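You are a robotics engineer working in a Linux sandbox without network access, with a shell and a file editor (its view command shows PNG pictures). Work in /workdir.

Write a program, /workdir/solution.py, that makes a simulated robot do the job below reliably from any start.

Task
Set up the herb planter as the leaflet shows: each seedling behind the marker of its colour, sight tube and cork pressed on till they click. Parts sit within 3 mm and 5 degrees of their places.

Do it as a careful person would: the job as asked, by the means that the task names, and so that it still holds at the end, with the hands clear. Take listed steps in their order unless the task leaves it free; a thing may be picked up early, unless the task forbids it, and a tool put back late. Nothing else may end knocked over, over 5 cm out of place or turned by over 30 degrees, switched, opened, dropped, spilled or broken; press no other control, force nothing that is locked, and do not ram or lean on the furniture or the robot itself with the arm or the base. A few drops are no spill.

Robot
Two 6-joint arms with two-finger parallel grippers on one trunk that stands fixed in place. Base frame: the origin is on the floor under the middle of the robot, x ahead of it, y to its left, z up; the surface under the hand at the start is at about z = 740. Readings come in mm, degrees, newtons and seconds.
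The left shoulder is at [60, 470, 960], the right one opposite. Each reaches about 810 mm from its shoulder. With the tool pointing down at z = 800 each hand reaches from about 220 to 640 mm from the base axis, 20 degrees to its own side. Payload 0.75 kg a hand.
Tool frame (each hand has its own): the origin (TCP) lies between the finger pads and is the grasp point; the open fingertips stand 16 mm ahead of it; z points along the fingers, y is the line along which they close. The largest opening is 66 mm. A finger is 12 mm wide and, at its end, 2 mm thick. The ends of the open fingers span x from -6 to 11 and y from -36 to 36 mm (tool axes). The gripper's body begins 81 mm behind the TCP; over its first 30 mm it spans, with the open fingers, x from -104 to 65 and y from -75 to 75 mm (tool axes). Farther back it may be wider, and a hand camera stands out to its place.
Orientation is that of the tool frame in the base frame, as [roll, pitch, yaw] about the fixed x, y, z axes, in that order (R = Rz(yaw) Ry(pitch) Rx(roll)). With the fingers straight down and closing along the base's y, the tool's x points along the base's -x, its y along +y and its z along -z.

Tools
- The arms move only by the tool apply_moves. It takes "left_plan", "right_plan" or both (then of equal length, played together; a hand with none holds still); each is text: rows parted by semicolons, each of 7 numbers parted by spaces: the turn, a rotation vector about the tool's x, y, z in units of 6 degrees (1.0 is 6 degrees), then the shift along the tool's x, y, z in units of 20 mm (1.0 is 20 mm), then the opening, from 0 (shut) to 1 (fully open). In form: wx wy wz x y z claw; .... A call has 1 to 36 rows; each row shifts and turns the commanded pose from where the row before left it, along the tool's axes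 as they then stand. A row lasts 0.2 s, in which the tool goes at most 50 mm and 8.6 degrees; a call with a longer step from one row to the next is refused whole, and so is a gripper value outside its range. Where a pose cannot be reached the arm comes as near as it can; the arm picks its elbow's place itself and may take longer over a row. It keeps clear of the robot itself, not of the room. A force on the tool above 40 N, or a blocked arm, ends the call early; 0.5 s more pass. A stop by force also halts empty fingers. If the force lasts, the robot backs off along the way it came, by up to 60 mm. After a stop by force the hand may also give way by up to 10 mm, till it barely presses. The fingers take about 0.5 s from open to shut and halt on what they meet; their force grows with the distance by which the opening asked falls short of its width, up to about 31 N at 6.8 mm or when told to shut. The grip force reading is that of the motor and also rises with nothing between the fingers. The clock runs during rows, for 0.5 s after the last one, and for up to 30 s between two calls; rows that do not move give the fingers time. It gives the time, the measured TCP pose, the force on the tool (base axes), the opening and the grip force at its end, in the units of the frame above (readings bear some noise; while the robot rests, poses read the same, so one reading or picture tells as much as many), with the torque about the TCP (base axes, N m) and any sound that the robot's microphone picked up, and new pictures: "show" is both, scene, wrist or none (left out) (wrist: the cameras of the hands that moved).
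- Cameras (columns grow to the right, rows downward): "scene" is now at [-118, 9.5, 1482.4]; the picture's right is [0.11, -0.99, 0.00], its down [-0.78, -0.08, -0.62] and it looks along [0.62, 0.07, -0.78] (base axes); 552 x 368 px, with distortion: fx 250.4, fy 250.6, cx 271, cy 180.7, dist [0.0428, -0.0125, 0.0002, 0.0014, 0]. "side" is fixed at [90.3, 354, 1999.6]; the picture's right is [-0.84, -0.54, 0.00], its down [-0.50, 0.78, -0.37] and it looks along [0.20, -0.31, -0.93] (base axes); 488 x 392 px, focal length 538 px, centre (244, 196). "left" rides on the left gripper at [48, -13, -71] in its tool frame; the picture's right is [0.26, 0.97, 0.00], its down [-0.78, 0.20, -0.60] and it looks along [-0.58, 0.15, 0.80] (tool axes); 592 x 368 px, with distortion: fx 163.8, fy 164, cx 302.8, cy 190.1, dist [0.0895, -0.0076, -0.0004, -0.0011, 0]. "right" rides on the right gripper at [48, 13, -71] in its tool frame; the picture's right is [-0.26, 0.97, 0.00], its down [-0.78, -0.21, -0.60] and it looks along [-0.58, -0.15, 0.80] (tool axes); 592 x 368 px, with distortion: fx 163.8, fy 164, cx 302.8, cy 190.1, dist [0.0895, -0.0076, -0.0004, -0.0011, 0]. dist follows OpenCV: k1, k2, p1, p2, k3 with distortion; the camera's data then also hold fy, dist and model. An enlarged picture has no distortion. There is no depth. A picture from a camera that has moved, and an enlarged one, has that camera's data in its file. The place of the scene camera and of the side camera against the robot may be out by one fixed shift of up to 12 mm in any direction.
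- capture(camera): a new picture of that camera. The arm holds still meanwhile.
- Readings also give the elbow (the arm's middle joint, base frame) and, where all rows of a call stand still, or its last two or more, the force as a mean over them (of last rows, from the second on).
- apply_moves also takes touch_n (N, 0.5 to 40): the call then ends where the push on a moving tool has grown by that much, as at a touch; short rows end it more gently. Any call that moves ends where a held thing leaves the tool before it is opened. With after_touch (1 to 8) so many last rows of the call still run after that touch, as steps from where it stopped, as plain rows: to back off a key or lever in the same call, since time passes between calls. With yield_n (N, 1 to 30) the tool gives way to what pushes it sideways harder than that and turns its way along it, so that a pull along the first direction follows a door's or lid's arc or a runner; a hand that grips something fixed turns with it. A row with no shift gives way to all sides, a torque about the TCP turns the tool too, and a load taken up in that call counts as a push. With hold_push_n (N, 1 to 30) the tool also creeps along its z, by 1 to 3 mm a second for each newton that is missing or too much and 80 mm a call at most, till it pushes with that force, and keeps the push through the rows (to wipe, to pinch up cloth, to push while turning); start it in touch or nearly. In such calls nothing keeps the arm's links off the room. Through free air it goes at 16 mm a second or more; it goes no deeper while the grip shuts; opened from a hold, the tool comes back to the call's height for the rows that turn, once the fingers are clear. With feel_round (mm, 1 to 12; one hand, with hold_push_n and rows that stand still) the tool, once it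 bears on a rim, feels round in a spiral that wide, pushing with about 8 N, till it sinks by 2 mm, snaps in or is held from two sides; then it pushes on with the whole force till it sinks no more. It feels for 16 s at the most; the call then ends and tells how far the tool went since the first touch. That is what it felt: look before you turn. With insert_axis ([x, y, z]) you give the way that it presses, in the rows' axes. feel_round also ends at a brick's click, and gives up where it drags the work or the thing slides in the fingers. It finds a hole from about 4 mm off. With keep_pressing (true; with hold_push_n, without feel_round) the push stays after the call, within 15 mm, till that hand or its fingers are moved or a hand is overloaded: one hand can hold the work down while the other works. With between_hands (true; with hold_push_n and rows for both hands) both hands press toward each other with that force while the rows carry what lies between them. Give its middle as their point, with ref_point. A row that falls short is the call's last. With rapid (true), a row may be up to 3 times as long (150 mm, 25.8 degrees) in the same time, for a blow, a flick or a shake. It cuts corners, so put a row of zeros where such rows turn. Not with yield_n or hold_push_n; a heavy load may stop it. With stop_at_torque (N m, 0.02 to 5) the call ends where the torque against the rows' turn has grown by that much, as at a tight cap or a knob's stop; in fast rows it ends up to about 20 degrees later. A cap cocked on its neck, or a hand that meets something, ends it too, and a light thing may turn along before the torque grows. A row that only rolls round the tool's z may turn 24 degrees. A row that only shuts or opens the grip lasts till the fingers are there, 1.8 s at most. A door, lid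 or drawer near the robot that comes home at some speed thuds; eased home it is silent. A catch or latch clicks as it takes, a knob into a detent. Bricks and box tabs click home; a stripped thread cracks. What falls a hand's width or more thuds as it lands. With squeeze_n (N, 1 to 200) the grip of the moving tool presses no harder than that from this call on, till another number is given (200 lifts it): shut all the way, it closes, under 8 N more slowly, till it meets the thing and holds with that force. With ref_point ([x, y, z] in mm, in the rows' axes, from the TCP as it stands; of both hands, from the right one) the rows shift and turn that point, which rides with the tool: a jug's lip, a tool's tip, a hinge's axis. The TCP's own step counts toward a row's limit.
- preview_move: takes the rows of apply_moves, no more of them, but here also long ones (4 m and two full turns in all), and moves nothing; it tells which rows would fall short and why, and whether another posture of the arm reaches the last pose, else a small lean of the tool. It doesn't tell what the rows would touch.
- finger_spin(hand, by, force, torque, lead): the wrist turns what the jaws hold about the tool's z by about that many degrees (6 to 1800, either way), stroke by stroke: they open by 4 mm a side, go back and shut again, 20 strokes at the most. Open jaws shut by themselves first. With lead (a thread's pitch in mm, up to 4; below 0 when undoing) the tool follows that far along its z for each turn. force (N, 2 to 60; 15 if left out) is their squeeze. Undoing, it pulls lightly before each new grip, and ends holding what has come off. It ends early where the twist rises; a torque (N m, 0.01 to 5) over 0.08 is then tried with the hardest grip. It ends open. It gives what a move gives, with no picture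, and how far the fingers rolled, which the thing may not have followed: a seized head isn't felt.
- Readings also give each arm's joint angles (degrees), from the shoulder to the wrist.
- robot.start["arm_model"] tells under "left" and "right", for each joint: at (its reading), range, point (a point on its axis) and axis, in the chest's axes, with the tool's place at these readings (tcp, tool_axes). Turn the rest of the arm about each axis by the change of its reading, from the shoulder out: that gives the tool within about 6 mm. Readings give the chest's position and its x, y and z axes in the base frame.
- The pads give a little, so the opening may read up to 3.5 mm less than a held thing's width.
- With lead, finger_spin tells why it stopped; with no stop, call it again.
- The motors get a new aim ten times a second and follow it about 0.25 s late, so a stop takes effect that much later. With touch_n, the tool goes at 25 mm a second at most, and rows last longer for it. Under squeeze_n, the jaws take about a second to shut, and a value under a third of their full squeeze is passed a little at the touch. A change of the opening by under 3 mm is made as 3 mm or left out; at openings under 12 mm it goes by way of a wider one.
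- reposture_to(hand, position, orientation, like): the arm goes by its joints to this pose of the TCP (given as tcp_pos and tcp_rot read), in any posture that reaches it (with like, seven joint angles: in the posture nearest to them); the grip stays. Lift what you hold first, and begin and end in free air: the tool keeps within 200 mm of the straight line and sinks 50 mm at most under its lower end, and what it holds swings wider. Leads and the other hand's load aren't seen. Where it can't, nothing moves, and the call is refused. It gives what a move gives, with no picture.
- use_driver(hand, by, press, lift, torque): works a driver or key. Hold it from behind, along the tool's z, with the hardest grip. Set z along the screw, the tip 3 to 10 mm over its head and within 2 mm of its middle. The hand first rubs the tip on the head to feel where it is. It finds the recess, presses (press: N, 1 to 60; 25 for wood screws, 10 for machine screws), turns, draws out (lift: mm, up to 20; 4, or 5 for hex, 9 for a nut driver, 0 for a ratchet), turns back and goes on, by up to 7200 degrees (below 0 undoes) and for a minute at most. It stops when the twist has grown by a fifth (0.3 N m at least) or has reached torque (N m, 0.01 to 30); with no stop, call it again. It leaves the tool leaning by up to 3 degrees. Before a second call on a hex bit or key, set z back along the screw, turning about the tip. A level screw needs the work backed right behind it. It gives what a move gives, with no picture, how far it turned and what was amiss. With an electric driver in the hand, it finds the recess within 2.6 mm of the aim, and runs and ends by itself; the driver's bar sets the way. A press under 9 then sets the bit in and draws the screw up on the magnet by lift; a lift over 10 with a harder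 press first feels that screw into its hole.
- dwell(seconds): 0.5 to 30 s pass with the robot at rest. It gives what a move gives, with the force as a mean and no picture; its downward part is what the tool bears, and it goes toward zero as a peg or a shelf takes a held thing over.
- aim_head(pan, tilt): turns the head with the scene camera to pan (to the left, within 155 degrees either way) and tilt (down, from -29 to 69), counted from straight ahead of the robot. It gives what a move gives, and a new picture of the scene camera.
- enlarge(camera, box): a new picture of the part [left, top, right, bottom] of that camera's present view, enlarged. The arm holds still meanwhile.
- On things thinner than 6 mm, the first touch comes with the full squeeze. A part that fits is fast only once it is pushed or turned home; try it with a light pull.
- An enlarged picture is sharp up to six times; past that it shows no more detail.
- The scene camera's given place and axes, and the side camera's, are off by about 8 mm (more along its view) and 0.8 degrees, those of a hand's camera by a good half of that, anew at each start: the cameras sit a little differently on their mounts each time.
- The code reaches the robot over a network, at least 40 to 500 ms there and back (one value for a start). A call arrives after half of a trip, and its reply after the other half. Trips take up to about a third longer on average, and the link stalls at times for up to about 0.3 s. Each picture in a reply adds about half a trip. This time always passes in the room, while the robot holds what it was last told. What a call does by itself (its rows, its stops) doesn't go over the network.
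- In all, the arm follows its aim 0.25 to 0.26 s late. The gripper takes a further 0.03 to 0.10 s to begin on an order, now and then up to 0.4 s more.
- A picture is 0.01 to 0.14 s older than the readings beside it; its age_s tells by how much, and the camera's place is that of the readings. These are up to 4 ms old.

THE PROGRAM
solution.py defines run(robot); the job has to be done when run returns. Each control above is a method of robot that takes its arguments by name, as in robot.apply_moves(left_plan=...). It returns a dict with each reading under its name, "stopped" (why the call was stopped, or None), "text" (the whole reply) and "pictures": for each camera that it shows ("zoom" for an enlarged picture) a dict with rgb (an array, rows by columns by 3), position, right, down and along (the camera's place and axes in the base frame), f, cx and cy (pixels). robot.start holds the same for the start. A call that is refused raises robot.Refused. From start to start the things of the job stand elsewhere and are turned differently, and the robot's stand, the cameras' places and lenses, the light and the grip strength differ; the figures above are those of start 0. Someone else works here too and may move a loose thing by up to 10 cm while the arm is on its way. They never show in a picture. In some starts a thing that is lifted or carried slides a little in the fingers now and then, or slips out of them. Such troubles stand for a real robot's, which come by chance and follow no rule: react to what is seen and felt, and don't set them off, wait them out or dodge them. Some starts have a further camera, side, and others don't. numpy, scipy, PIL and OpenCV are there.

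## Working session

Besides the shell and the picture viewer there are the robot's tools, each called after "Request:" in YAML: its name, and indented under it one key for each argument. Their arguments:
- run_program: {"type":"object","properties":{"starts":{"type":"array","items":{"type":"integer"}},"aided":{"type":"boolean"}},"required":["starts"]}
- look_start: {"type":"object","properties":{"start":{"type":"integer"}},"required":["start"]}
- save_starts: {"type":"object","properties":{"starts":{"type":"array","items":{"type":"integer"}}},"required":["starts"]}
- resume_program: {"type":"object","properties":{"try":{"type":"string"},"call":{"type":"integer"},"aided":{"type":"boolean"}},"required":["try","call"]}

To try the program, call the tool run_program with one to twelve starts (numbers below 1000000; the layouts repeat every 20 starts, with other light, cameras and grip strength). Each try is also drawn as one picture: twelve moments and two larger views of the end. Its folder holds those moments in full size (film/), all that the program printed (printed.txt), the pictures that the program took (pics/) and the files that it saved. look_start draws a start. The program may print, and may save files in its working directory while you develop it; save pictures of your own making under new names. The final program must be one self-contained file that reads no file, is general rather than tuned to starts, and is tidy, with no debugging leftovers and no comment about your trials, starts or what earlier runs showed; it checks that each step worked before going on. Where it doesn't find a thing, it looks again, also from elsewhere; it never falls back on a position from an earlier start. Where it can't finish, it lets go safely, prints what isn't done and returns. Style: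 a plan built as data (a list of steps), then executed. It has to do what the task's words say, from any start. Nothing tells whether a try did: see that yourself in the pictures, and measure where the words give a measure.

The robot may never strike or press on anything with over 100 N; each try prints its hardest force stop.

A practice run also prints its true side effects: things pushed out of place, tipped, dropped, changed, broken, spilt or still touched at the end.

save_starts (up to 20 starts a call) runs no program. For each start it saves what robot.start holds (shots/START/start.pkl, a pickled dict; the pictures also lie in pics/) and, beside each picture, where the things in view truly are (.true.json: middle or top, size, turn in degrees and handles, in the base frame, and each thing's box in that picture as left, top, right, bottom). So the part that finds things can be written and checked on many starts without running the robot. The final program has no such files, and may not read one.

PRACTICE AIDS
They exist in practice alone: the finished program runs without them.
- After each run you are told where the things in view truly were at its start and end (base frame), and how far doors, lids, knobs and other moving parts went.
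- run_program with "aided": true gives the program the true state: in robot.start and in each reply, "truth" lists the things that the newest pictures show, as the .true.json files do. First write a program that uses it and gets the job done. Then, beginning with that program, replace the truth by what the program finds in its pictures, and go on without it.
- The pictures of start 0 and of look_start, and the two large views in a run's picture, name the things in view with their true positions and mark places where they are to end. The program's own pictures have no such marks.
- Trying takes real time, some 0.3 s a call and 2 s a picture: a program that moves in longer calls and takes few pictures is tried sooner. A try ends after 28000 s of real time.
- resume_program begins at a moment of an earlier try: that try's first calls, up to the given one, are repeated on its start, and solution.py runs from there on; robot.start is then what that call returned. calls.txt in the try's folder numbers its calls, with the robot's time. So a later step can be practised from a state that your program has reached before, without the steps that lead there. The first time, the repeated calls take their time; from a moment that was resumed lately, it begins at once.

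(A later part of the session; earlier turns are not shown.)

```bash
cd /workdir; cat src/45_bench.py
```

```text
# ---------------------------------------------------------------------------------- the map

FIXED = (0, 0, 0, 0, 0, 0)
RESTING = (0.4, 0.4, 0, 0, 0, 0.2)
STANDING = (1, 1, 0, 0, 0, 0.5)
ASKEW = (4, 4, 8, 8, 8, 8)
HEAD_SLACK = (14, 14, 14, 0.8, 0.8, 0.8)


class Part:
    """A thing on the bench. step is the step that put it in its place, if any did."""

    def __init__(self, name):
        self.name, self.kind, self.pose, self.last = name, KINDS[name], None, None
        self.step, self.clicked = None, False

    def body(self, slack=None, used=True):
        return Body(self.kind.shape, self.pose, slack, used=used)

    def lose(self, frame):
        """Takes the part off the map, and notes the pose that it had last."""
        self.pose, self.last, self.step, self.clicked = None, frame, None, False


def lattice(frame, half, step):
    """Points step apart on a level rectangle about the frame's origin."""
    xs, ys = (np.arange(-size, size + 0.1, pitch) for size, pitch in np.broadcast(half, step))
    return carry(frame, [(x, y, 0) for x in xs for y in ys])


def yaws(middle, reach, step):
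    return [upright((0, 0, 0), middle + yaw) for yaw in np.arange(-reach, reach + 0.1, step)]


def distinct(found, count):
    """The first few of a scan's poses that lie well apart."""
    frames = []
    for _, frame in found:
        if len(frames) < count and all(norm(frame[:3, 3] - other[:3, 3]) > 12 for other in frames):
            frames.append(frame)
    return frames


def enlarged(robot, camera, view, bearer, points):
    """An enlarged view of the same camera that just shows the points."""
    pixels = view.project(carry(inverse(bearer), points))
    low, high = pixels.min(axis=0), pixels.max(axis=0)
    half = view.size / 2 * np.clip(((high - low) / view.size).max(), 1 / 6, 0.9)
    middle = ((low + high) / 2).clip(half, view.size - half)
    box = [int(value) for value in (*(middle - half), *(middle + half))]
    zoom = View(robot.enlarge(camera=camera, box=box)['pictures']['zoom'], view.mount)
    zoom.drift = view.mount @ inverse(view.given) @ zoom.given @ inverse(view.mount)
    return zoom


def box_corners(low, high):
    return np.array([(x, y, z) for x in (low[0], high[0]) for y in (low[1], high[1])
                     for z in (low[2], high[2])], float)


def herb_colour(view, camera, body, others):
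    """The herb colour that is most like what the view shows of a seedling's cup or a marker."""
    colours = [colour for colour, _ in HERBS.values()]
    points = np.random.default_rng(0).uniform(body.shape.low, body.shape.high, (200, 3))
    points, eye = carry(body.before(camera), points), view.mount[:3, 3]
    depth, stuff, _ = trace([body], camera, eye, unit(points - eye), 'table')
    shown = np.isin(stuff, [STUFF[colour] for colour in colours]) \
        & (depth < trace(others, camera, eye, unit(points - eye), 'table')[0])
    if not shown.any():
        return None
    seen = np.median(tint(tones(view.sample(view.project(points[None, shown]))))[0], axis=0)
    return min(colours, key=lambda colour: norm(seen - tint(TONES[STUFF[colour]])))


class Bench:
    """Where the parts are, as the head camera sees them. The trough sets the map's frame."""

    def __init__(self, robot):
        self.robot, self.fix = robot, np.eye(4)
        names = ['trough', 'board'] + [step.kind for step in PLAN]
        self.parts = [Part(name) for name in sorted(names, key=list(KINDS).index)]
        self.trough, self.board = self.parts[:2]

    def known(self, *besides):
        return [part for part in self.parts if part.pose is not None and part not in besides]

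    def placed(self, name):
        """The part that the step of this name has put in place."""
        bases = {'trough': self.trough, 'board': self.board}
        return {**bases, **{part.step.name: part for part in self.known() if part.step}}.get(name)

    def seat(self, step):
        return self.placed(step.base).pose @ pose(step.at)

    def berths(self, part):
        """The steps, not yet done, whose place would take the part."""
        return [step for step in PLAN if step.kind.split()[-1] == part.name.split()[-1]
                and self.placed(step.base) and not self.placed(step.name)]

    def stack(self, part):
        """The part and those that it rests on, from the lowest up."""
        return (self.stack(self.placed(part.step.base)) if part.step else []) + [part]

    def load(self, part):
        """The parts that rest on this one."""
        return [other for other in self.known(part) if part in self.stack(other)]

    def shift(self, part, frame):
        """Gives a part a new pose. What rests on it goes along."""
        for other in self.load(part):
            other.pose = frame @ inverse(part.pose) @ other.pose
        part.pose = frame

    def bodies(self, slacks=None):
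        """A body for each known part, linked as the parts are stacked. slacks override the usual."""
        usual = {part: RESTING if part.step else STANDING for part in self.known(self.board)}
        bodies = {part: part.body({**usual, **(slacks or {})}.get(part)) for part in self.known()}
        for part, body in bodies.items():
            body.bases = [bodies[base] for base in self.stack(part)[:-1]]
        return bodies

    def ground(self, points, part):
        """The points where they are free for the part, at the height of what it would rest on."""
        points = np.c_[points[:, :2], np.full(len(points), self.board.pose[2, 3] - BOARD[2])]
        others = self.known(part, *self.load(part))
        for other in others:
            if other.kind.floor:
                over = np.abs(carry(inverse(other.pose), points)[:, :2]) < other.kind.floor[:2]
                level = other.pose[2, 3] + other.kind.floor[2]
                points[:, 2] = np.maximum(points[:, 2], level * over.all(axis=1))
        for other in others:
            foot = carry(inverse(other.pose), points + 4 * UP)
            points = points[other.kind.shape.clearance(foot) > 3]
        return points

    def fit_trough(self, view, frame, share):
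        """Fits the trough and then the head camera, set nearer to it by that share at first."""
        trough = Body(self.trough.kind.shape, frame, (6, 6, 0, 0, 0, 3))
        camera = pose(share * (frame - view.given)[:3, 3]) @ view.given
        Fit(camera, FIXED, [trough]).run([view], (12, 5))
        camera = Fit(camera, HEAD_SLACK, [trough]).run([view], (5, 3, 2)).bearer
        return trough.support - abs(share), trough.pose, camera

    def find_kit(self):
        """Turns the head till it sees the trough, and finds the board under that."""
        area = lattice(pose((520, 0, TABLE + BOARD[2])), (260, 400), 8)
        for pan, tilt in ((0, 52), (0, 42), (25, 48), (-25, 48)):
            view = View(self.robot.aim_head(pan=pan, tilt=tilt)['pictures']['scene'])
            score, frame = scan(view, view.given, self.trough.kind.shape, yaws(0, 45, 5), area,
                                8)[0]
            if score < 0.4:
                continue
            view = enlarged(self.robot, 'scene', view, view.given,
                            carry(frame, box_corners((-300, -300, 0), (120, 300, 0))))
            support, frame, camera = max((self.fit_trough(view, frame, share)
                                          for share in (0, -0.02, 0.02)), key=FIRST)
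            if support > FOUND:
                self.trough.pose, self.fix = frame, camera @ inverse(view.given)
                self.board.pose = self.search(self.board, view, camera)
            if self.board.pose is not None:
                return
        raise Trouble('the planter kit is not in sight')

    def guesses(self, part, view, camera, area, pitch):
        """Likely poses of a part at this pitch: in a socket or a seat, or loose in the area."""
        shape, yaw = part.kind.shape, yaw_of(self.trough.pose)
        if part is self.trough or part is self.board:
            places = lattice(self.trough.pose, (150, 150), 6)
            return distinct(scan(view, camera, shape, yaws(yaw, 24, 3), places, 6), 5)
        if pitch % 180:
            step, turns = 4, range(0, 360, 12)
        else:
            step, turns = (3, [0]) if part.kind.round else (5, yaw + np.arange(-60, 60.1, 2.5))
        found = distinct(scan(view, camera, shape, [shape.pitched(pitch, yaw) for yaw in turns],
                              self.ground(lattice(*area, step), part), step), 4)
        return found if pitch else found + [self.seat(berth) for berth in self.berths(part)] \
            + [self.board.pose @ pose((*socket, 0)) for socket in part.kind.sockets]

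    def trial(self, part, views, camera, masks, frame, slack, reaches):
        """How well the views show the part and its load, fitted from frame, and at what pose."""
        load = self.load(part)
        others = [*masks, *(other.body(used=False) for other in self.known(part, *load))]
        body = Body(part.kind.shape, frame, slack, pivot=part.kind.shape.middle)
        riders = [Body(other.kind.shape, frame @ inverse(part.pose) @ other.pose) for other in load]
        for rider in riders:
            rider.bases = [body]
        fit = Fit(camera, FIXED, others + riders + [body]).run(views, reaches)
        right = part.name.split()[0] not in HERBS \
            or herb_colour(views[0], camera, body, others) == part.kind.colour
        return fit.support * (right and body.seen > 12), body.pose

    def at_rest(self, part, views, camera, masks, area, pitches):
        """Trials of the part where it seems to stand or lie in the area, at one of the pitches."""
        return [self.trial(part, views, camera, masks, frame, np.multiply(STANDING, 3), (5, 3, 2))
                for pitch in pitches for frame in self.guesses(part, views[0], camera, area, pitch)]

    def askew(self, part, views, camera, masks, patch):
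        """Trials of the part, turned any way, where the first view shows a patch of its colour."""
        shape, found, eye = part.kind.shape, [], (camera @ views[0].mount)[:3, 3]
        attitudes = [pose(-axes @ shape.middle, axes)
                     for axes in Rotation.random(300 if part.kind.round else 800, 0).as_matrix()]
        spins = yaws(0, 180 * bool(part.kind.falls), 5 if part.kind.round else 180)
        for _, frame in scan(patch.view, camera, shape, attitudes, patch.points, 4, 1)[:12]:
            shifts = np.arange(-16, 41, 2)[:, None] * unit(eye - carry(frame, shape.middle))
            frame = scan(views[-1], camera, shape, [pose(axes=frame[:3, :3])],
                         frame[:3, 3] + shifts, 4, 1)[0][1]
            support, frame = self.trial(part, views, camera, masks, frame, ASKEW, (20, 10, 5, 3))
            way = -UP if fallen(frame) else (1, 0, 0)
            spin = max(spins, key=lambda spin: (frame @ spin)[:3, 0] @ way)
            found.append((support - 0.08, frame @ spin))
        return found

    def strays(self, part, view, camera, masks):
        """The patches of the part's colour that the map does not explain, the likeliest first."""
        def weight(patch):
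            beyond = np.abs(carry(inverse(self.board.pose), patch.middle)[:2]) - BOARD[:2]
            return patch.size * np.exp(-max(*beyond, 0) / 20)

        return sorted(patches(view, camera, [*masks, *self.bodies().values()], part.kind.colour),
                      key=weight, reverse=True)

    def clues(self, part, view, camera, masks, area):
        """Points of the area at which a hand's view hints at the part."""
        support, frame = max(self.at_rest(part, [view], camera, masks, area, (0, *part.kind.falls)),
                             key=FIRST)
        return [carry(frame, part.kind.shape.middle)] * int(support > FOUND) \
            + [patch.middle for patch in self.strays(part, view, camera, masks)[:2]]

    def examine(self, part, views, camera, masks, area):
        """The pose in which close views from two sides show the part in the area, if they do."""
        found = self.at_rest(part, views, camera, masks, area, (0, *part.kind.falls))
        for patch in self.strays(part, views[0], camera, masks)[:1]:
            found += self.askew(part, views, camera, masks, patch)
        return max([(SHOWN, None)] + found, key=FIRST)[1]

    def search(self, part, view, camera):
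        """The pose at which the head camera shows the part standing, if it does."""
        found = self.at_rest(part, [view], camera, (), (self.board.pose, BOARD[:2] + 60), [0])
        return max([(SURE if part.kind.holds else SHOWN, None)] + found, key=FIRST)[1]

    def refit(self, views, slack):
        """Refines the camera's and the loose parts' poses. Returns the parts that do not show."""
        bodies = self.bodies()
        fit = Fit(self.fix @ views[0].given, slack, list(bodies.values())).run(views, (5, 3, 2))
        self.fix = fit.bearer @ inverse(views[0].given)
        gone = [part for part, body in bodies.items()
                if not body.shows(FOUND if part.kind.holds and not part.step else FAINT)]
        for part in self.known(*gone):
            if not part.step:
                self.shift(part, bodies[part].pose)
        return gone

    def survey(self, held=()):
        """Checks each part's place and searches for those that are not where they were."""
        first = self.board.pose is None
        if first:
            self.find_kit()
        view = View(self.robot.capture(camera='scene')['pictures']['scene'])
        corner = (*(BOARD[:2] + 50), 0)
        views = [enlarged(self.robot, 'scene', view, self.fix @ view.given, carry(frame, corners))
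                 for frame, corners in (
                     (self.board.pose, box_corners(np.negative(corner), corner)),
                     (self.trough.pose, box_corners((-55, -160, 0), (40, 160, 110))))]
        slack = HEAD_SLACK if first else (1, 1, 1, 0.1, 0.1, 0.1)
        gone = self.refit(views, slack)
        if any(self.trough in self.stack(part) for part in gone):
            frame = self.search(self.trough, views[0], self.fix @ view.given)
            self.shift(self.trough, self.trough.pose if frame is None else frame)
            gone = self.refit(views, slack)
        for part in self.parts[2:]:
            if not part.step and (part in gone or part in self.known() and lean_of(part.pose) > 2):
                part.lose(part.pose)
        for part in self.parts[2:]:
            if (part.pose is None or part in gone) and part not in held:
                frame = self.search(part, views[0], self.fix @ view.given)
                if frame is not None and not self.load(part):
                    part.pose, part.step = frame, None
        self.refit(views, slack)
```

```bash
cd /workdir; cat src/50_hand.py src/55_reach.py
```

```text
# ---------------------------------------------------------------------------------- hands

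class Gauge:
    """Learns, as a Kalman filter, where the tool truly is for given joint readings.

    The unknowns are an offset of each joint, one of the tool and one of the whole arm.
    """

    def __init__(self, chain):
        self.chain = chain
        self.joints, self.tool, self.base = np.zeros(6), np.eye(4), pose(chain.shoulder)
        self.doubt = np.diag(np.array([3] * 6 + [3, 3, 3, 2, 2, 2, 20, 20, 12, 1, 1, 1.0]) ** 2)

    def _stand(self):
        return self.base @ pose(-self.chain.shoulder)

    def pose(self, angles):
        return self._stand() @ self.chain.links(angles + self.joints)[0] @ self.tool

    def posture(self, goal):
        return self.chain.posture(inverse(self._stand()) @ goal @ inverse(self.tool)) - self.joints

    def solve(self, goal, angles):
        angles, miss = self.chain.solve(inverse(self._stand()) @ goal @ inverse(self.tool),
                                        angles + self.joints)
        return angles - self.joints, miss

    def arm(self, goal):
        """The line from the shoulder to the wrist with the tool at goal."""
        return carry(goal @ inverse(self.tool), self.chain.wrist) - self.base[:3, 3]

    def _slopes(self, angles):
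        tool, slopes = self.chain.slopes(angles + self.joints)
        whole = np.eye(6)
        whole[:3, 3:] = np.radians(np.cross(np.eye(3), tool[:3, 3] - self.chain.shoulder)).T
        return np.hstack([slopes, np.kron(np.eye(2), tool[:3, :3]), whole])

    def spread(self, angles):
        slopes = self._slopes(angles)
        return np.sqrt(np.diag(slopes @ self.doubt @ slopes.T))

    def loosen(self, shift, spin):
        self.doubt[6:12, 6:12] += np.diag([shift ** 2] * 3 + [spin ** 2] * 3)

    def learn(self, angles, seen, doubt):
        slopes, miss = self._slopes(angles), step_between(self.pose(angles), seen)
        gain = self.doubt @ slopes.T @ np.linalg.inv(slopes @ self.doubt @ slopes.T + doubt)
        step = gain @ miss
        likeliest = nudged(self.pose(angles), slopes @ step)
        self.joints, self.base = self.joints + step[:6], nudged(self.base, step[12:])
        self.tool = self.tool @ inverse(self.pose(angles)) @ likeliest
        self.doubt = self.doubt - gain @ slopes @ self.doubt


class Hand:
    """One arm with its gripper. It is steered by its joints, whose friction is made up for.

    A joint rests at its aim less its sag, give or take its play; strain tells to which side.
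    """

    PLAY = np.array([0.14, 0.85, 0.38, 0.1, 0.1, 0.17])
    STIFFNESS = np.radians([43, 265, 227, 10, 45, 10]) * 1000
    SHOULDER = np.eye(6)[1]
    TREMOR = 0.27
    WIDEST = 66.0
    LONGEST = 594.0

    def __init__(self, robot, side):
        self.robot, self.side = robot, side
        self.chain = Chain(robot.start, side)
        self.gauge = Gauge(self.chain)
        self.read(robot.start)
        self.aim, self.opening = self.angles, self.WIDEST
        self.sag, self.sag_doubt = np.zeros(6), 1.0
        self.friction, self.strain = self.PLAY, np.zeros(6)
        self.given_mount = inverse(self.read_pose) @ View(robot.start['pictures'][side]).given
        self.mount = self.given_mount
        self.home = pose((300, 400 * np.sign(self.chain.shoulder[1]), 1020), tool_axes(0, 0))
        self.part, self.hold, self.held_gap = None, None, 0.0
        self.parked, self.calibrated, self.heard = False, False, ''

    def read(self, reply):
        def value(name):
            return reply[f'{self.side}_{name}']

        self.read_pose = pose(value('tcp_pos'), Rotation.from_euler(
            'xyz', value('tcp_rot'), degrees=True).as_matrix())
        self.angles = self.chain.solve(self.read_pose, np.array(value('joint angles'))[JOINTS])[0]
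        self.gap = value('finger_gap')

    def picture(self):
        """A view from the hand's camera. The arm creeps, so its joints are read from that too."""
        view = View(self.robot.capture(camera=self.side)['pictures'][self.side], self.mount)
        self.read_pose = view.given @ inverse(self.given_mount)
        self.angles = self.chain.solve(self.read_pose, self.angles)[0]
        return view

    @property
    def pose(self):
        return self.gauge.pose(self.angles)

    @property
    def holds(self):
        return self.part is not None and self.gap > max(self.held_gap - 4, 1.5)

    @staticmethod
    def shaken(angles):
        """How far each joint is shaken free of its friction: the wrist and a straight elbow are."""
        return np.array([0, 0, np.clip((80 - angles[2]) / 35, 0, 1), 1, 1, 1])

    def play(self, angles):
        return self.friction * (1 - self.shaken(angles))

    @property
    def mean_angles(self):
        """Where the joints come to rest on average, at the present aim."""
        return self.angles + self.shaken(self.angles) * (self.aim - self.sag - self.angles)

    def command(self, aims, rest=1, **options):
        """Sends the arm through these joint angles, a row each."""
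        sent, steps = self.chain.links(self.aim)[0], []
        for angles in aims:
            step = inverse(sent) @ self.chain.links(angles)[0]
            spin, shift = turn_of(step[:3, :3]).round(2), step[:3, 3].round(1)
            sent = sent @ pose(shift, turn(spin))
            steps.append((*spin / 6, *shift / 20))
        rows = '; '.join(' '.join(f'{value:.5f}' for value in (*step, self.opening / self.WIDEST))
                         for step in steps + [np.zeros(6)] * rest)
        before = self.read_pose
        reply = self.robot.apply_moves(**{f'{self.side}_plan': rows, 'show': 'none'}, **options)
        self.read(reply)
        way = norm(step_between(before, self.read_pose) * (1, 1, 1, 3, 3, 3))
        self.gauge.loosen(0.15 + 0.004 * way, 0.05 + 0.001 * way)
        self.sag_doubt += 0.001 + (0.0015 * way) ** 2
        self.aim = self.angles + self.sag if reply['stopped'] else \
            self.chain.solve(sent, [self.aim, *aims][-1])[0]
        self.heard, self.parked = self.heard + reply['text'], False
        if self.part is not None and not self.holds:
            raise Trouble(f'the {self.part.name} has slipped out of the {self.side} hand')
        if reply['stopped']:
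            raise Trouble(reply['stopped'])

    def learn_lag(self, start):
        """Learns the joints' sag and friction from their lag, after a free move from start."""
        lag, play, shaken = self.aim - self.angles, self.play(self.angles), self.shaken(self.angles)
        error = lag - self.strain * play - self.sag
        gain = self.sag_doubt / (self.sag_doubt + self.TREMOR ** 2)
        sliding = (np.abs(self.angles - start) > 0.15) | (error * self.strain > 0)
        rate = 0.35 * (1 - shaken) * sliding * (np.abs(self.strain) >= 1)
        self.friction = np.clip(self.friction + rate * (1 - gain) * error * self.strain,
                                0.6 * self.PLAY, 1.6 * self.PLAY)
        self.sag = np.clip(self.sag + (shaken * gain + rate * (1 + gain)) * error,
                           lag - 1.3 * play - shaken, lag + 1.3 * play + shaken)
        self.sag_doubt *= 1 - gain

    def follow(self, path, free=True):
        """Moves through a list of joint angles. free tells that it touches nothing at the end."""
        start, aims = self.angles, []
        strain = ((self.aim - start - self.sag) / self.friction).clip(-1.3, 1.3)
        for before, after in zip([start, *path], path):
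            strain = np.clip(strain + (after - before) / 0.06, np.minimum(strain, -1),
                             np.maximum(strain, 1))
            if not aims:
                aims.append(before + self.sag + 0.8 * strain * self.play(before))
            aims.append(after + self.sag + strain * self.play(after))
        for first in range(0, len(aims), 34):
            self.command(aims[first:first + 34])
        self.strain = strain.clip(-1, 1)
        if free:
            self.learn_lag(start)

    def joints_at(self, goal, near):
        angles, miss = self.gauge.solve(goal, near)
        if miss > 1:
            raise Trouble(f'the {self.side} hand cannot reach that far')
        return angles

    def line(self, angles, goal, pace):
        """The joint angles along the straight way from angles to goal, at most pace mm apart."""
        start, path = self.gauge.pose(angles), [angles]
        step = step_between(start, goal)
        for share in np.linspace(0, 1, int(max(norm(step[:3]) / pace, norm(step[3:]) / 5)) + 2)[1:]:
            path.append(self.joints_at(nudged(start, share * step), path[-1]))
        return path[1:]

    def swing(self, angles, goal, pace):
        """The joint angles along the way to goal on which each joint turns evenly."""
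        end = self.joints_at(goal, self.gauge.posture(goal))
        shares = np.linspace(0, 1, 9)
        frames = [self.gauge.pose(angles + share * (end - angles)) for share in shares]
        steps = np.array([step_between(a, b) for a, b in zip(frames, frames[1:])])
        count = 8 * max(np.linalg.norm(steps[:, :3], axis=1).max() / pace,
                        np.linalg.norm(steps[:, 3:], axis=1).max() / 6)
        return [angles + share * (end - angles) for share in np.linspace(0, 1, int(count) + 2)[1:]]

    def move(self, goal, pace=10, free=True):
        self.follow(self.line(self.angles, goal, pace), free)

    def slopes(self, angles, point):
        """How a point that rides with the tool shifts and turns for a degree of each joint."""
        tool, slopes = self.chain.slopes(angles + self.gauge.joints)
        slopes[:3] += np.radians(np.cross(slopes[3:].T, tool[:3, :3] @ point)).T
        return slopes

    def dipped(self, angles, point, height):
        """The angles, with the shoulder alone turned till the riding point is at that height."""
        for _ in range(2):
            rise = height - carry(self.gauge.pose(angles), point)[2]
            angles = angles + np.eye(6)[1] * rise / self.slopes(angles, point)[2, 1]
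        return angles

    def hover(self, goal, point, height):
        """The pose that much over goal from which the shoulder alone leads down to it."""
        angles = self.joints_at(goal, self.gauge.posture(goal))
        return self.gauge.pose(self.dipped(angles, point, carry(goal, point)[2] + height))

    def line_up(self, goal, point):
        """Trims the wrist so that the shoulder alone will lower the riding point to its goal."""
        level, weight = carry(goal, point)[2], 1 / np.array([0.2, 0.2, 0.1, 1, 1, 0.2])
        wrist, trims = np.array([0, 0, 0, 1, 1, 1]), 0
        for _ in range(8):
            start, angles = self.angles, self.dipped(self.mean_angles, point, level)
            miss = step_between(self.gauge.pose(angles) @ pose(point), goal @ pose(point))
            slopes = self.slopes(angles, point) * (wrist + self.SHOULDER)
            change = np.linalg.lstsq(slopes * weight[:, None], miss * weight, 1e-6)[0]
            if norm((miss - slopes @ change)[3:5]) > 1.2 or carry(self.pose, point)[2] < level + 1.5:
                self.move(self.hover(goal, point, 7))
            elif trims > 0 and max(norm(miss[:2]), 2 * abs(miss[5])) < 0.3:
                return
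            else:
                eased = self.strain * (1 - self.SHOULDER)
                self.command([self.aim + change * wrist - eased * self.play(start)])
                self.strain, trims = self.strain - eased, trims + 1
                self.learn_lag(start)

    def sink(self, point, height, depth=0.0):
        """Lowers the riding point by the shoulder, bit by bit, to that depth under height.

        Tells whether it got there. It may meet something at height, and then stops pressing.
        """
        def above():
            return carry(self.pose, point)[2] - height

        angles, aim, target, slack = self.mean_angles, self.aim.copy(), min(above(), 2 - depth / 4), 8
        for _ in range(10):
            start, target = self.angles, target - min(2.5, above() + depth + 0.5)
            aim[1] = self.dipped(angles, point, height + target)[1] + self.sag[1] + self.friction[1]
            self.ease(aim, self.SHOULDER)
            slack = min(above() - target, 8 if above() > 2 else slack)
            if above() < 0.8 - depth:
                self.learn_lag(start)
                return True
            if above() - target > slack + 4.5:
                break
        return False

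    def push(self, goal, point, force):
        """Bears down with the riding point at its goal, by that force as the joints' give tells."""
        angles = self.joints_at(goal, self.angles)
        give = np.degrees(self.slopes(angles, point)[2]) * -force / self.STIFFNESS
        strain = np.tanh(give / 0.3)
        self.ease(angles + self.sag + give + strain * self.play(angles), strain, 2)

    def relax(self):
        """Takes the strain off the joints, so that the hand stays put when it lets go."""
        self.ease(self.angles + self.sag, np.zeros(6))

    def ease(self, aim, strain, rest=1):
        self.strain = strain
        self.command([self.aim + share * (aim - self.aim) for share in (0.4, 0.7, 1)], rest)

    def set_fingers(self, opening, **options):
        self.opening, self.sag_doubt = min(opening, self.WIDEST), self.sag_doubt + 0.1
        self.command([], 3, **options)
# ---------------------------------------------------------------------------------- reach

PAD = np.array([2.0, 0.0, 12.0])
TIP = np.array([7.0, 0.0, 16.0])
LIFT = 28.0
HOVER = 10.0
SPARE = 13.0


def tool_axes(heading, tilt):
    """The tool's axes when its fingers point down, tilted out toward heading."""
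    return turn([0, 0, heading]) @ turn([0, -tilt, 0]) @ np.diag([-1.0, 1, -1])


def wires(pairs, spacing):
    return np.vstack([np.linspace(a, b, int(norm(np.subtract(b, a)) / spacing) + 2)
                      for a, b in pairs])


def cage(low, high):
    corners = box_corners(low, high)
    return [(a, b) for a in corners for b in corners if (a < b).sum() == 1 and (a > b).sum() == 0]


FINGER = wires([((-6, 0, 16), (-26, 6.6, -50)), ((11, 0, 16), (12, 6.6, -50)),
                ((-6, 2.9, 16), (-26, 24, -50)), ((11, 2.9, 16), (21, 30, -50)),
                ((2, 2.9, 16), (0, 28, -50)), ((33, 6, -48), (33, 31, -48)),
                ((33, 6, -60), (33, 31, -60))], 3)
HOUSING = wires(cage((-30, -75, -111), (30, 75, -81)) + cage((-104, -35, -140), (-30, 35, -81))
                + cage((42, -25, -95), (65, 25, -65)) + cage((-35, -35, -200), (35, 35, -111)), 9)


def clearances(bench, points, others):
    """The least distance of the points from each of the other parts."""
    gaps = []
    for other in others:
        shape, local = other.kind.shape, carry(inverse(other.pose), points)
        near = ((local > shape.low - 30) & (local < shape.high + 30)).all(axis=1)
        gaps.append(shape.clearance(local[near]).min() if near.any() else 30.0)
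    return np.array(gaps + [(points[:, 2] - bench.board.pose[2, 3] + BOARD[2]).min()])


def housing_clearances(bench, tool, others):
    """As clearances, for the gripper's body, which also keeps off the leaflet and other kits."""
    points = carry(tool, HOUSING)
    local = carry(inverse(bench.board.pose), points)
    beside = np.maximum(local[:, 2] - 35, BOARD[1] + 20 - np.abs(local[:, 1]))
    behind = BOARD[0] + 35 + 0.15 * local[:, 2] - local[:, 0]
    return np.r_[clearances(bench, points, others), beside.min(), behind.min()]


def fingers_at(tool, gap):
    return carry(tool, np.vstack(finger_points(FINGER, gap)))


@dataclass(eq=False)
class Grip:
    """One hand on a part: the tool's pose in the part's frame and the part's width there.

    A grip that is already made has some leeway, in mm, against the limits of a planned one.
    """
    hand: Hand
    tool: np.ndarray
    width: float
    cost: float = 0.0
    spare: float = SPARE
    leeway: float = 0.0

    @property
    def opening(self):
        return min(self.width + self.spare, Hand.WIDEST)


def rise_over(part, tool):
    """How far the tool rises from its grip till its fingertips are over the part."""
    top = carry(part.pose, box_corners(part.kind.shape.low, part.kind.shape.high))[:, 2].max()
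    return top - carry(tool, FINGER)[:, 2].min() + 8


def grips_on(kind, hands):
    """Each way to hold a kind of part that stands upright."""
    for hand, (y, width), heading, tilt in product(hands, kind.holds, kind.headings,
                                                   range(10, kind.tilt + 1, 5)):
        axes = tool_axes(heading, tilt)
        place = (0, y, kind.low - (FINGER @ axes[2]).min()) - axes @ PAD * (1, 1, 0)
        yield Grip(hand, pose(place, axes), width,
                   ((tilt - 20) / 45) ** 2 + abs(heading) / 12 + abs(y) / 200)


def fallen_grips_on(kind, hands):
    """Each way to hold a kind of part that has fallen over. The fingertips may graze the ground."""
    for hand, (y, width), pitch, heading, tilt in product(hands, kind.holds, kind.falls, (0, 180),
                                                          range(-35, 46, 10)):
        rest, axes = kind.shape.pitched(pitch), tool_axes(heading, tilt)
        place = carry(rest, (0, y, kind.low + 8)) - axes @ PAD
        place[2] = max(place[2], -(FINGER @ axes[2]).min())
        yield Grip(hand, inverse(rest) @ pose(place, axes), width, (tilt / 60) ** 2)


def pinches_on(part, hands):
    """Random ways to take hold of a part from above, by whatever piece comes between the jaws."""
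    random, shape = np.random.default_rng(), part.kind.shape
    points = carry(part.pose, shape.cloud(2))
    for hand in hands * 2000:
        tilt, roll = random.uniform(-40, 40), random.normal(0, 5)
        axes = tool_axes(random.uniform(-180, 180), tilt) @ turn([roll, 0, 0])
        place = random.choice(points) - axes @ PAD
        place[2] = max(place[2] - random.uniform(0, 6),
                       points[:, 2].min() - (FINGER @ axes[2]).min() + abs(roll) / 3)
        local = (points - place) @ axes
        local = local[(np.abs(local[:, 0] - PAD[0]) < 7) & (local[:, 2] < TIP[2] - 2)]
        if len(local) < 4:
            continue
        ends = local[[local[:, 1].argmin(), local[:, 1].argmax()]]
        tool = inverse(part.pose) @ pose(place + axes[:, 1] * ends[:, 1].mean(), axes)
        skew, width, _ = np.abs(ends[1] - ends[0])
        grip = Grip(hand, tool, width, skew / 12 + width / 60 + (tilt / 40) ** 2
                    + norm(carry(tool, PAD) - shape.middle) / 40, 9)
        if width > 3 and shape.clearance(fingers_at(tool, grip.opening)).min() > 2:
            yield grip


def touches_on(kind, hands):
    """Each way to set the shut fingertips on the top of a kind of part."""
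    for hand, tilt in product(hands, range(5, 46, 5)):
        axes = tool_axes(0, tilt)
        yield Grip(hand, pose(kind.shape.high[2] * UP - axes @ TIP, axes), 0, (tilt / 30) ** 2, 0)


def posture_cost(grip, tool, rise):
    """Grows as the arm nears its full length, the wrist gets straight or twisted, or the tool flat."""
    hand = grip.hand
    stretch = max(norm(hand.gauge.arm(raised(tool, height))) for height in (0, rise))
    if stretch > hand.LONGEST + grip.leeway:
        return np.inf
    angles, limits = hand.gauge.posture(tool), hand.chain.limits
    spare = np.minimum(angles - limits[:, 0], limits[:, 1] - angles) / (5, 1, 1, 8, 8, 8)
    return np.exp((stretch - hand.LONGEST) / 10) + np.exp((18 - angles[4]) / 6) \
        + (angles[3] / 100) ** 2 + (angles[5] / 150) ** 2 + np.exp(4 - 2 * spare.min()) \
        + (max(128 - lean_of(tool), 0) / 10) ** 2


def crowding_cost(bench, part, grip, tool, graze):
    """Grows as the open fingers, raised by graze, or the gripper's body come near other things."""
    others = bench.known(part)
    fingers = clearances(bench, fingers_at(raised(tool, graze), grip.opening), others)
    housing = housing_clearances(bench, tool, others)
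    if min(fingers.min() - 0.8, housing.min() - 5) < -grip.leeway:
        return np.inf
    return np.exp(-fingers / 2.5).sum() + 2 * np.exp(-housing / 6).sum()


def stances(bench, part, frame, grips, rise):
    """For each grip on the part at frame: its least cost, and the part's spin that gives that."""
    spins = yaws(0, 175, 10) if part.kind.round and abs(frame[2, 2]) > 0.7 else [np.eye(4)]
    table = dict.fromkeys(grips, (np.inf, None))
    for grip in table:
        for cost, spin in sorted(((posture_cost(grip, frame @ spin @ grip.tool, rise), spin)
                                  for spin in spins), key=FIRST):
            if cost >= min(table[grip][0], 30):
                break
            cost += crowding_cost(bench, part, grip, frame @ spin @ grip.tool,
                                  3 if fallen(frame) else 1.4)
            table[grip] = min(table[grip], (cost, spin), key=FIRST)
    return table


def stops(bench, part, attitudes, berths=(), margin=12):
    """Steps to free places where the part could wait, each with the part's attitude there."""
    shape = part.kind.shape
    places = [(replace(step, name='stop'), np.eye(4)) for step in berths]
    places += [(Step('stop', part.name, 'board', tuple(spot), 5), attitude) for spot, attitude
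               in product(sorted(lattice(np.eye(4), BOARD[:2] - 35, 45), key=norm), attitudes)]
    for step, attitude in places:
        frame = bench.seat(step) @ attitude
        others = bench.known(part, bench.board, bench.placed(step.base))
        edges = np.vstack([carry(other.pose, other.kind.shape.cloud())
                           for other in [bench.board, *others]])
        gaps = clearances(bench, carry(frame, shape.cloud()), others)[:-1]
        if min([*gaps, shape.clearance(carry(inverse(frame), edges)).min()]) > margin:
            yield step, attitude


def next_carry(bench, hands, part, step):
    """The best carry toward the step's place, if any: straight there, or to a stop for a new grip.

    Returns the grip, the part's spin in it, the step that it ends with and the attitude there.
    """
    kind, holders = part.kind, [hand for hand in hands if hand.part is part]
    lying, stands = fallen(part.last if holders else part.pose), kind.round or not kind.sockets
    grips = [*grips_on(kind, hands), *fallen_grips_on(kind, hands * int(lying))]
    rise = max(kind.shape.high[2] - kind.low + 7, LIFT)
    starts = {Grip(hand, inverse(hand.hold), hand.held_gap, leeway=3): (0, np.eye(4))
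              for hand in holders} or stances(bench, part, part.pose, grips, rise)
    starts = {grip: start for grip, start in starts.items() if start[0] < np.inf}
    attitudes = [np.eye(4)] * stands + [kind.shape.pitched(pitch, yaw) for pitch, yaw
                                        in product(kind.falls[:int(lying)], range(0, 360, 30))]
    places = stops(bench, part, attitudes, [] if stands else bench.berths(part))
    best, rest = (np.inf, None), {}
    for tried, (place, attitude) in enumerate(chain([(step, np.eye(4))], places)):
        if best[0] < 3.15 + 0.15 * tried or tried > 120 or not starts:
            break
        table = stances(bench, part, bench.seat(place) @ attitude, [*grips, *starts],
                        max(rise, place.clear + HOVER))
        onward = 2 + min(table[grip][0] + rest[grip] for grip in grips) if rest else 0
        costs = {grip: grip.cost + cost + onward for grip, (cost, _) in table.items()}
        rest = {grip: min(costs[grip], rest.get(grip, np.inf)) for grip in grips}
        for grip, (cost, spin) in starts.items():
            if cost + costs[grip] < best[0]:
                best = (cost + costs[grip], (grip, spin, place, attitude @ table[grip][1]))
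    return best[1]


def way_out(bench, hands, part):
    """A pinch on a part that lies too awkwardly for a proper grip, and its pose in the open."""
    def cost(grip, frame):
        return grip.cost + posture_cost(grip, frame @ grip.tool, LIFT) \
            + crowding_cost(bench, part, grip, frame @ grip.tool, 1)

    ranked = sorted(((cost(grip, part.pose), grip) for grip in pinches_on(part, hands)), key=FIRST)
    attitude = raised(part.kind.shape.resting((inverse(bench.board.pose) @ part.pose)[:3, :3]), 3)
    frames = [bench.seat(step) @ attitude for step, _ in stops(bench, part, [attitude], margin=29)]
    for (start, grip), frame in product(ranked[:20], frames):
        if start + cost(grip, frame) < 9:
            return grip, frame
    raise Trouble(f'no hand can get at the {part.name}')


def lift_for(bench, hand):
    """How far the hand has to rise for the part in it to come free."""
    points = carry(hand.pose @ hand.hold, hand.part.kind.shape.cloud())
    return next((height for height in np.arange(LIFT, 90, 8)
                 if clearances(bench, points + height * UP, bench.known()).min() > 3), LIFT)


def within_reach(hand, frame):
    """The frame, drawn toward the shoulder till the arm reaches it."""
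    while norm(hand.gauge.arm(frame)) > hand.LONGEST:
        frame = pose(frame[:3, 3] - 3 * unit(hand.gauge.arm(frame) * (1, 1, 0)), frame[:3, :3])
    return frame


def way_to(bench, hand, goal):
    """Three stretches of joint angles (up, across, down) that keep clear of all that is mapped."""
    others, ways = bench.known(), []

    def over(frame, height):
        return within_reach(hand, raised(frame, max(height - frame[2, 3], 0)))

    def gap(angles):
        tool = hand.gauge.pose(angles)
        points = fingers_at(tool, hand.gap if hand.part else max(hand.gap, hand.opening))
        if hand.part:
            points = np.vstack([points, carry(tool @ hand.hold, hand.part.kind.shape.cloud())])
        return min(clearances(bench, points, others).min(),
                   housing_clearances(bench, tool, others).min())

    lowest = min(hand.pose[2, 3], goal[2, 3])
    ends = max(6 - gap(hand.angles), 0)
    for height in np.arange(lowest + 10, lowest + 200, 20):
        up = hand.line(hand.angles, over(hand.pose, height), 20)
        across = hand.swing(up[-1], over(goal, height), 30 if hand.part else 40)
        down = hand.line(across[-1], goal, 15)
        between = [(a + b) / 2 for a, b in zip([up[-1], *across], across)]
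        least = min(min(map(gap, across + between)) - 8, min(map(gap, up + down)) + ends)
        ways.append((least, [up, across, down]))
        if least > 5:
            break
    return max(ways, key=FIRST)[1]
```

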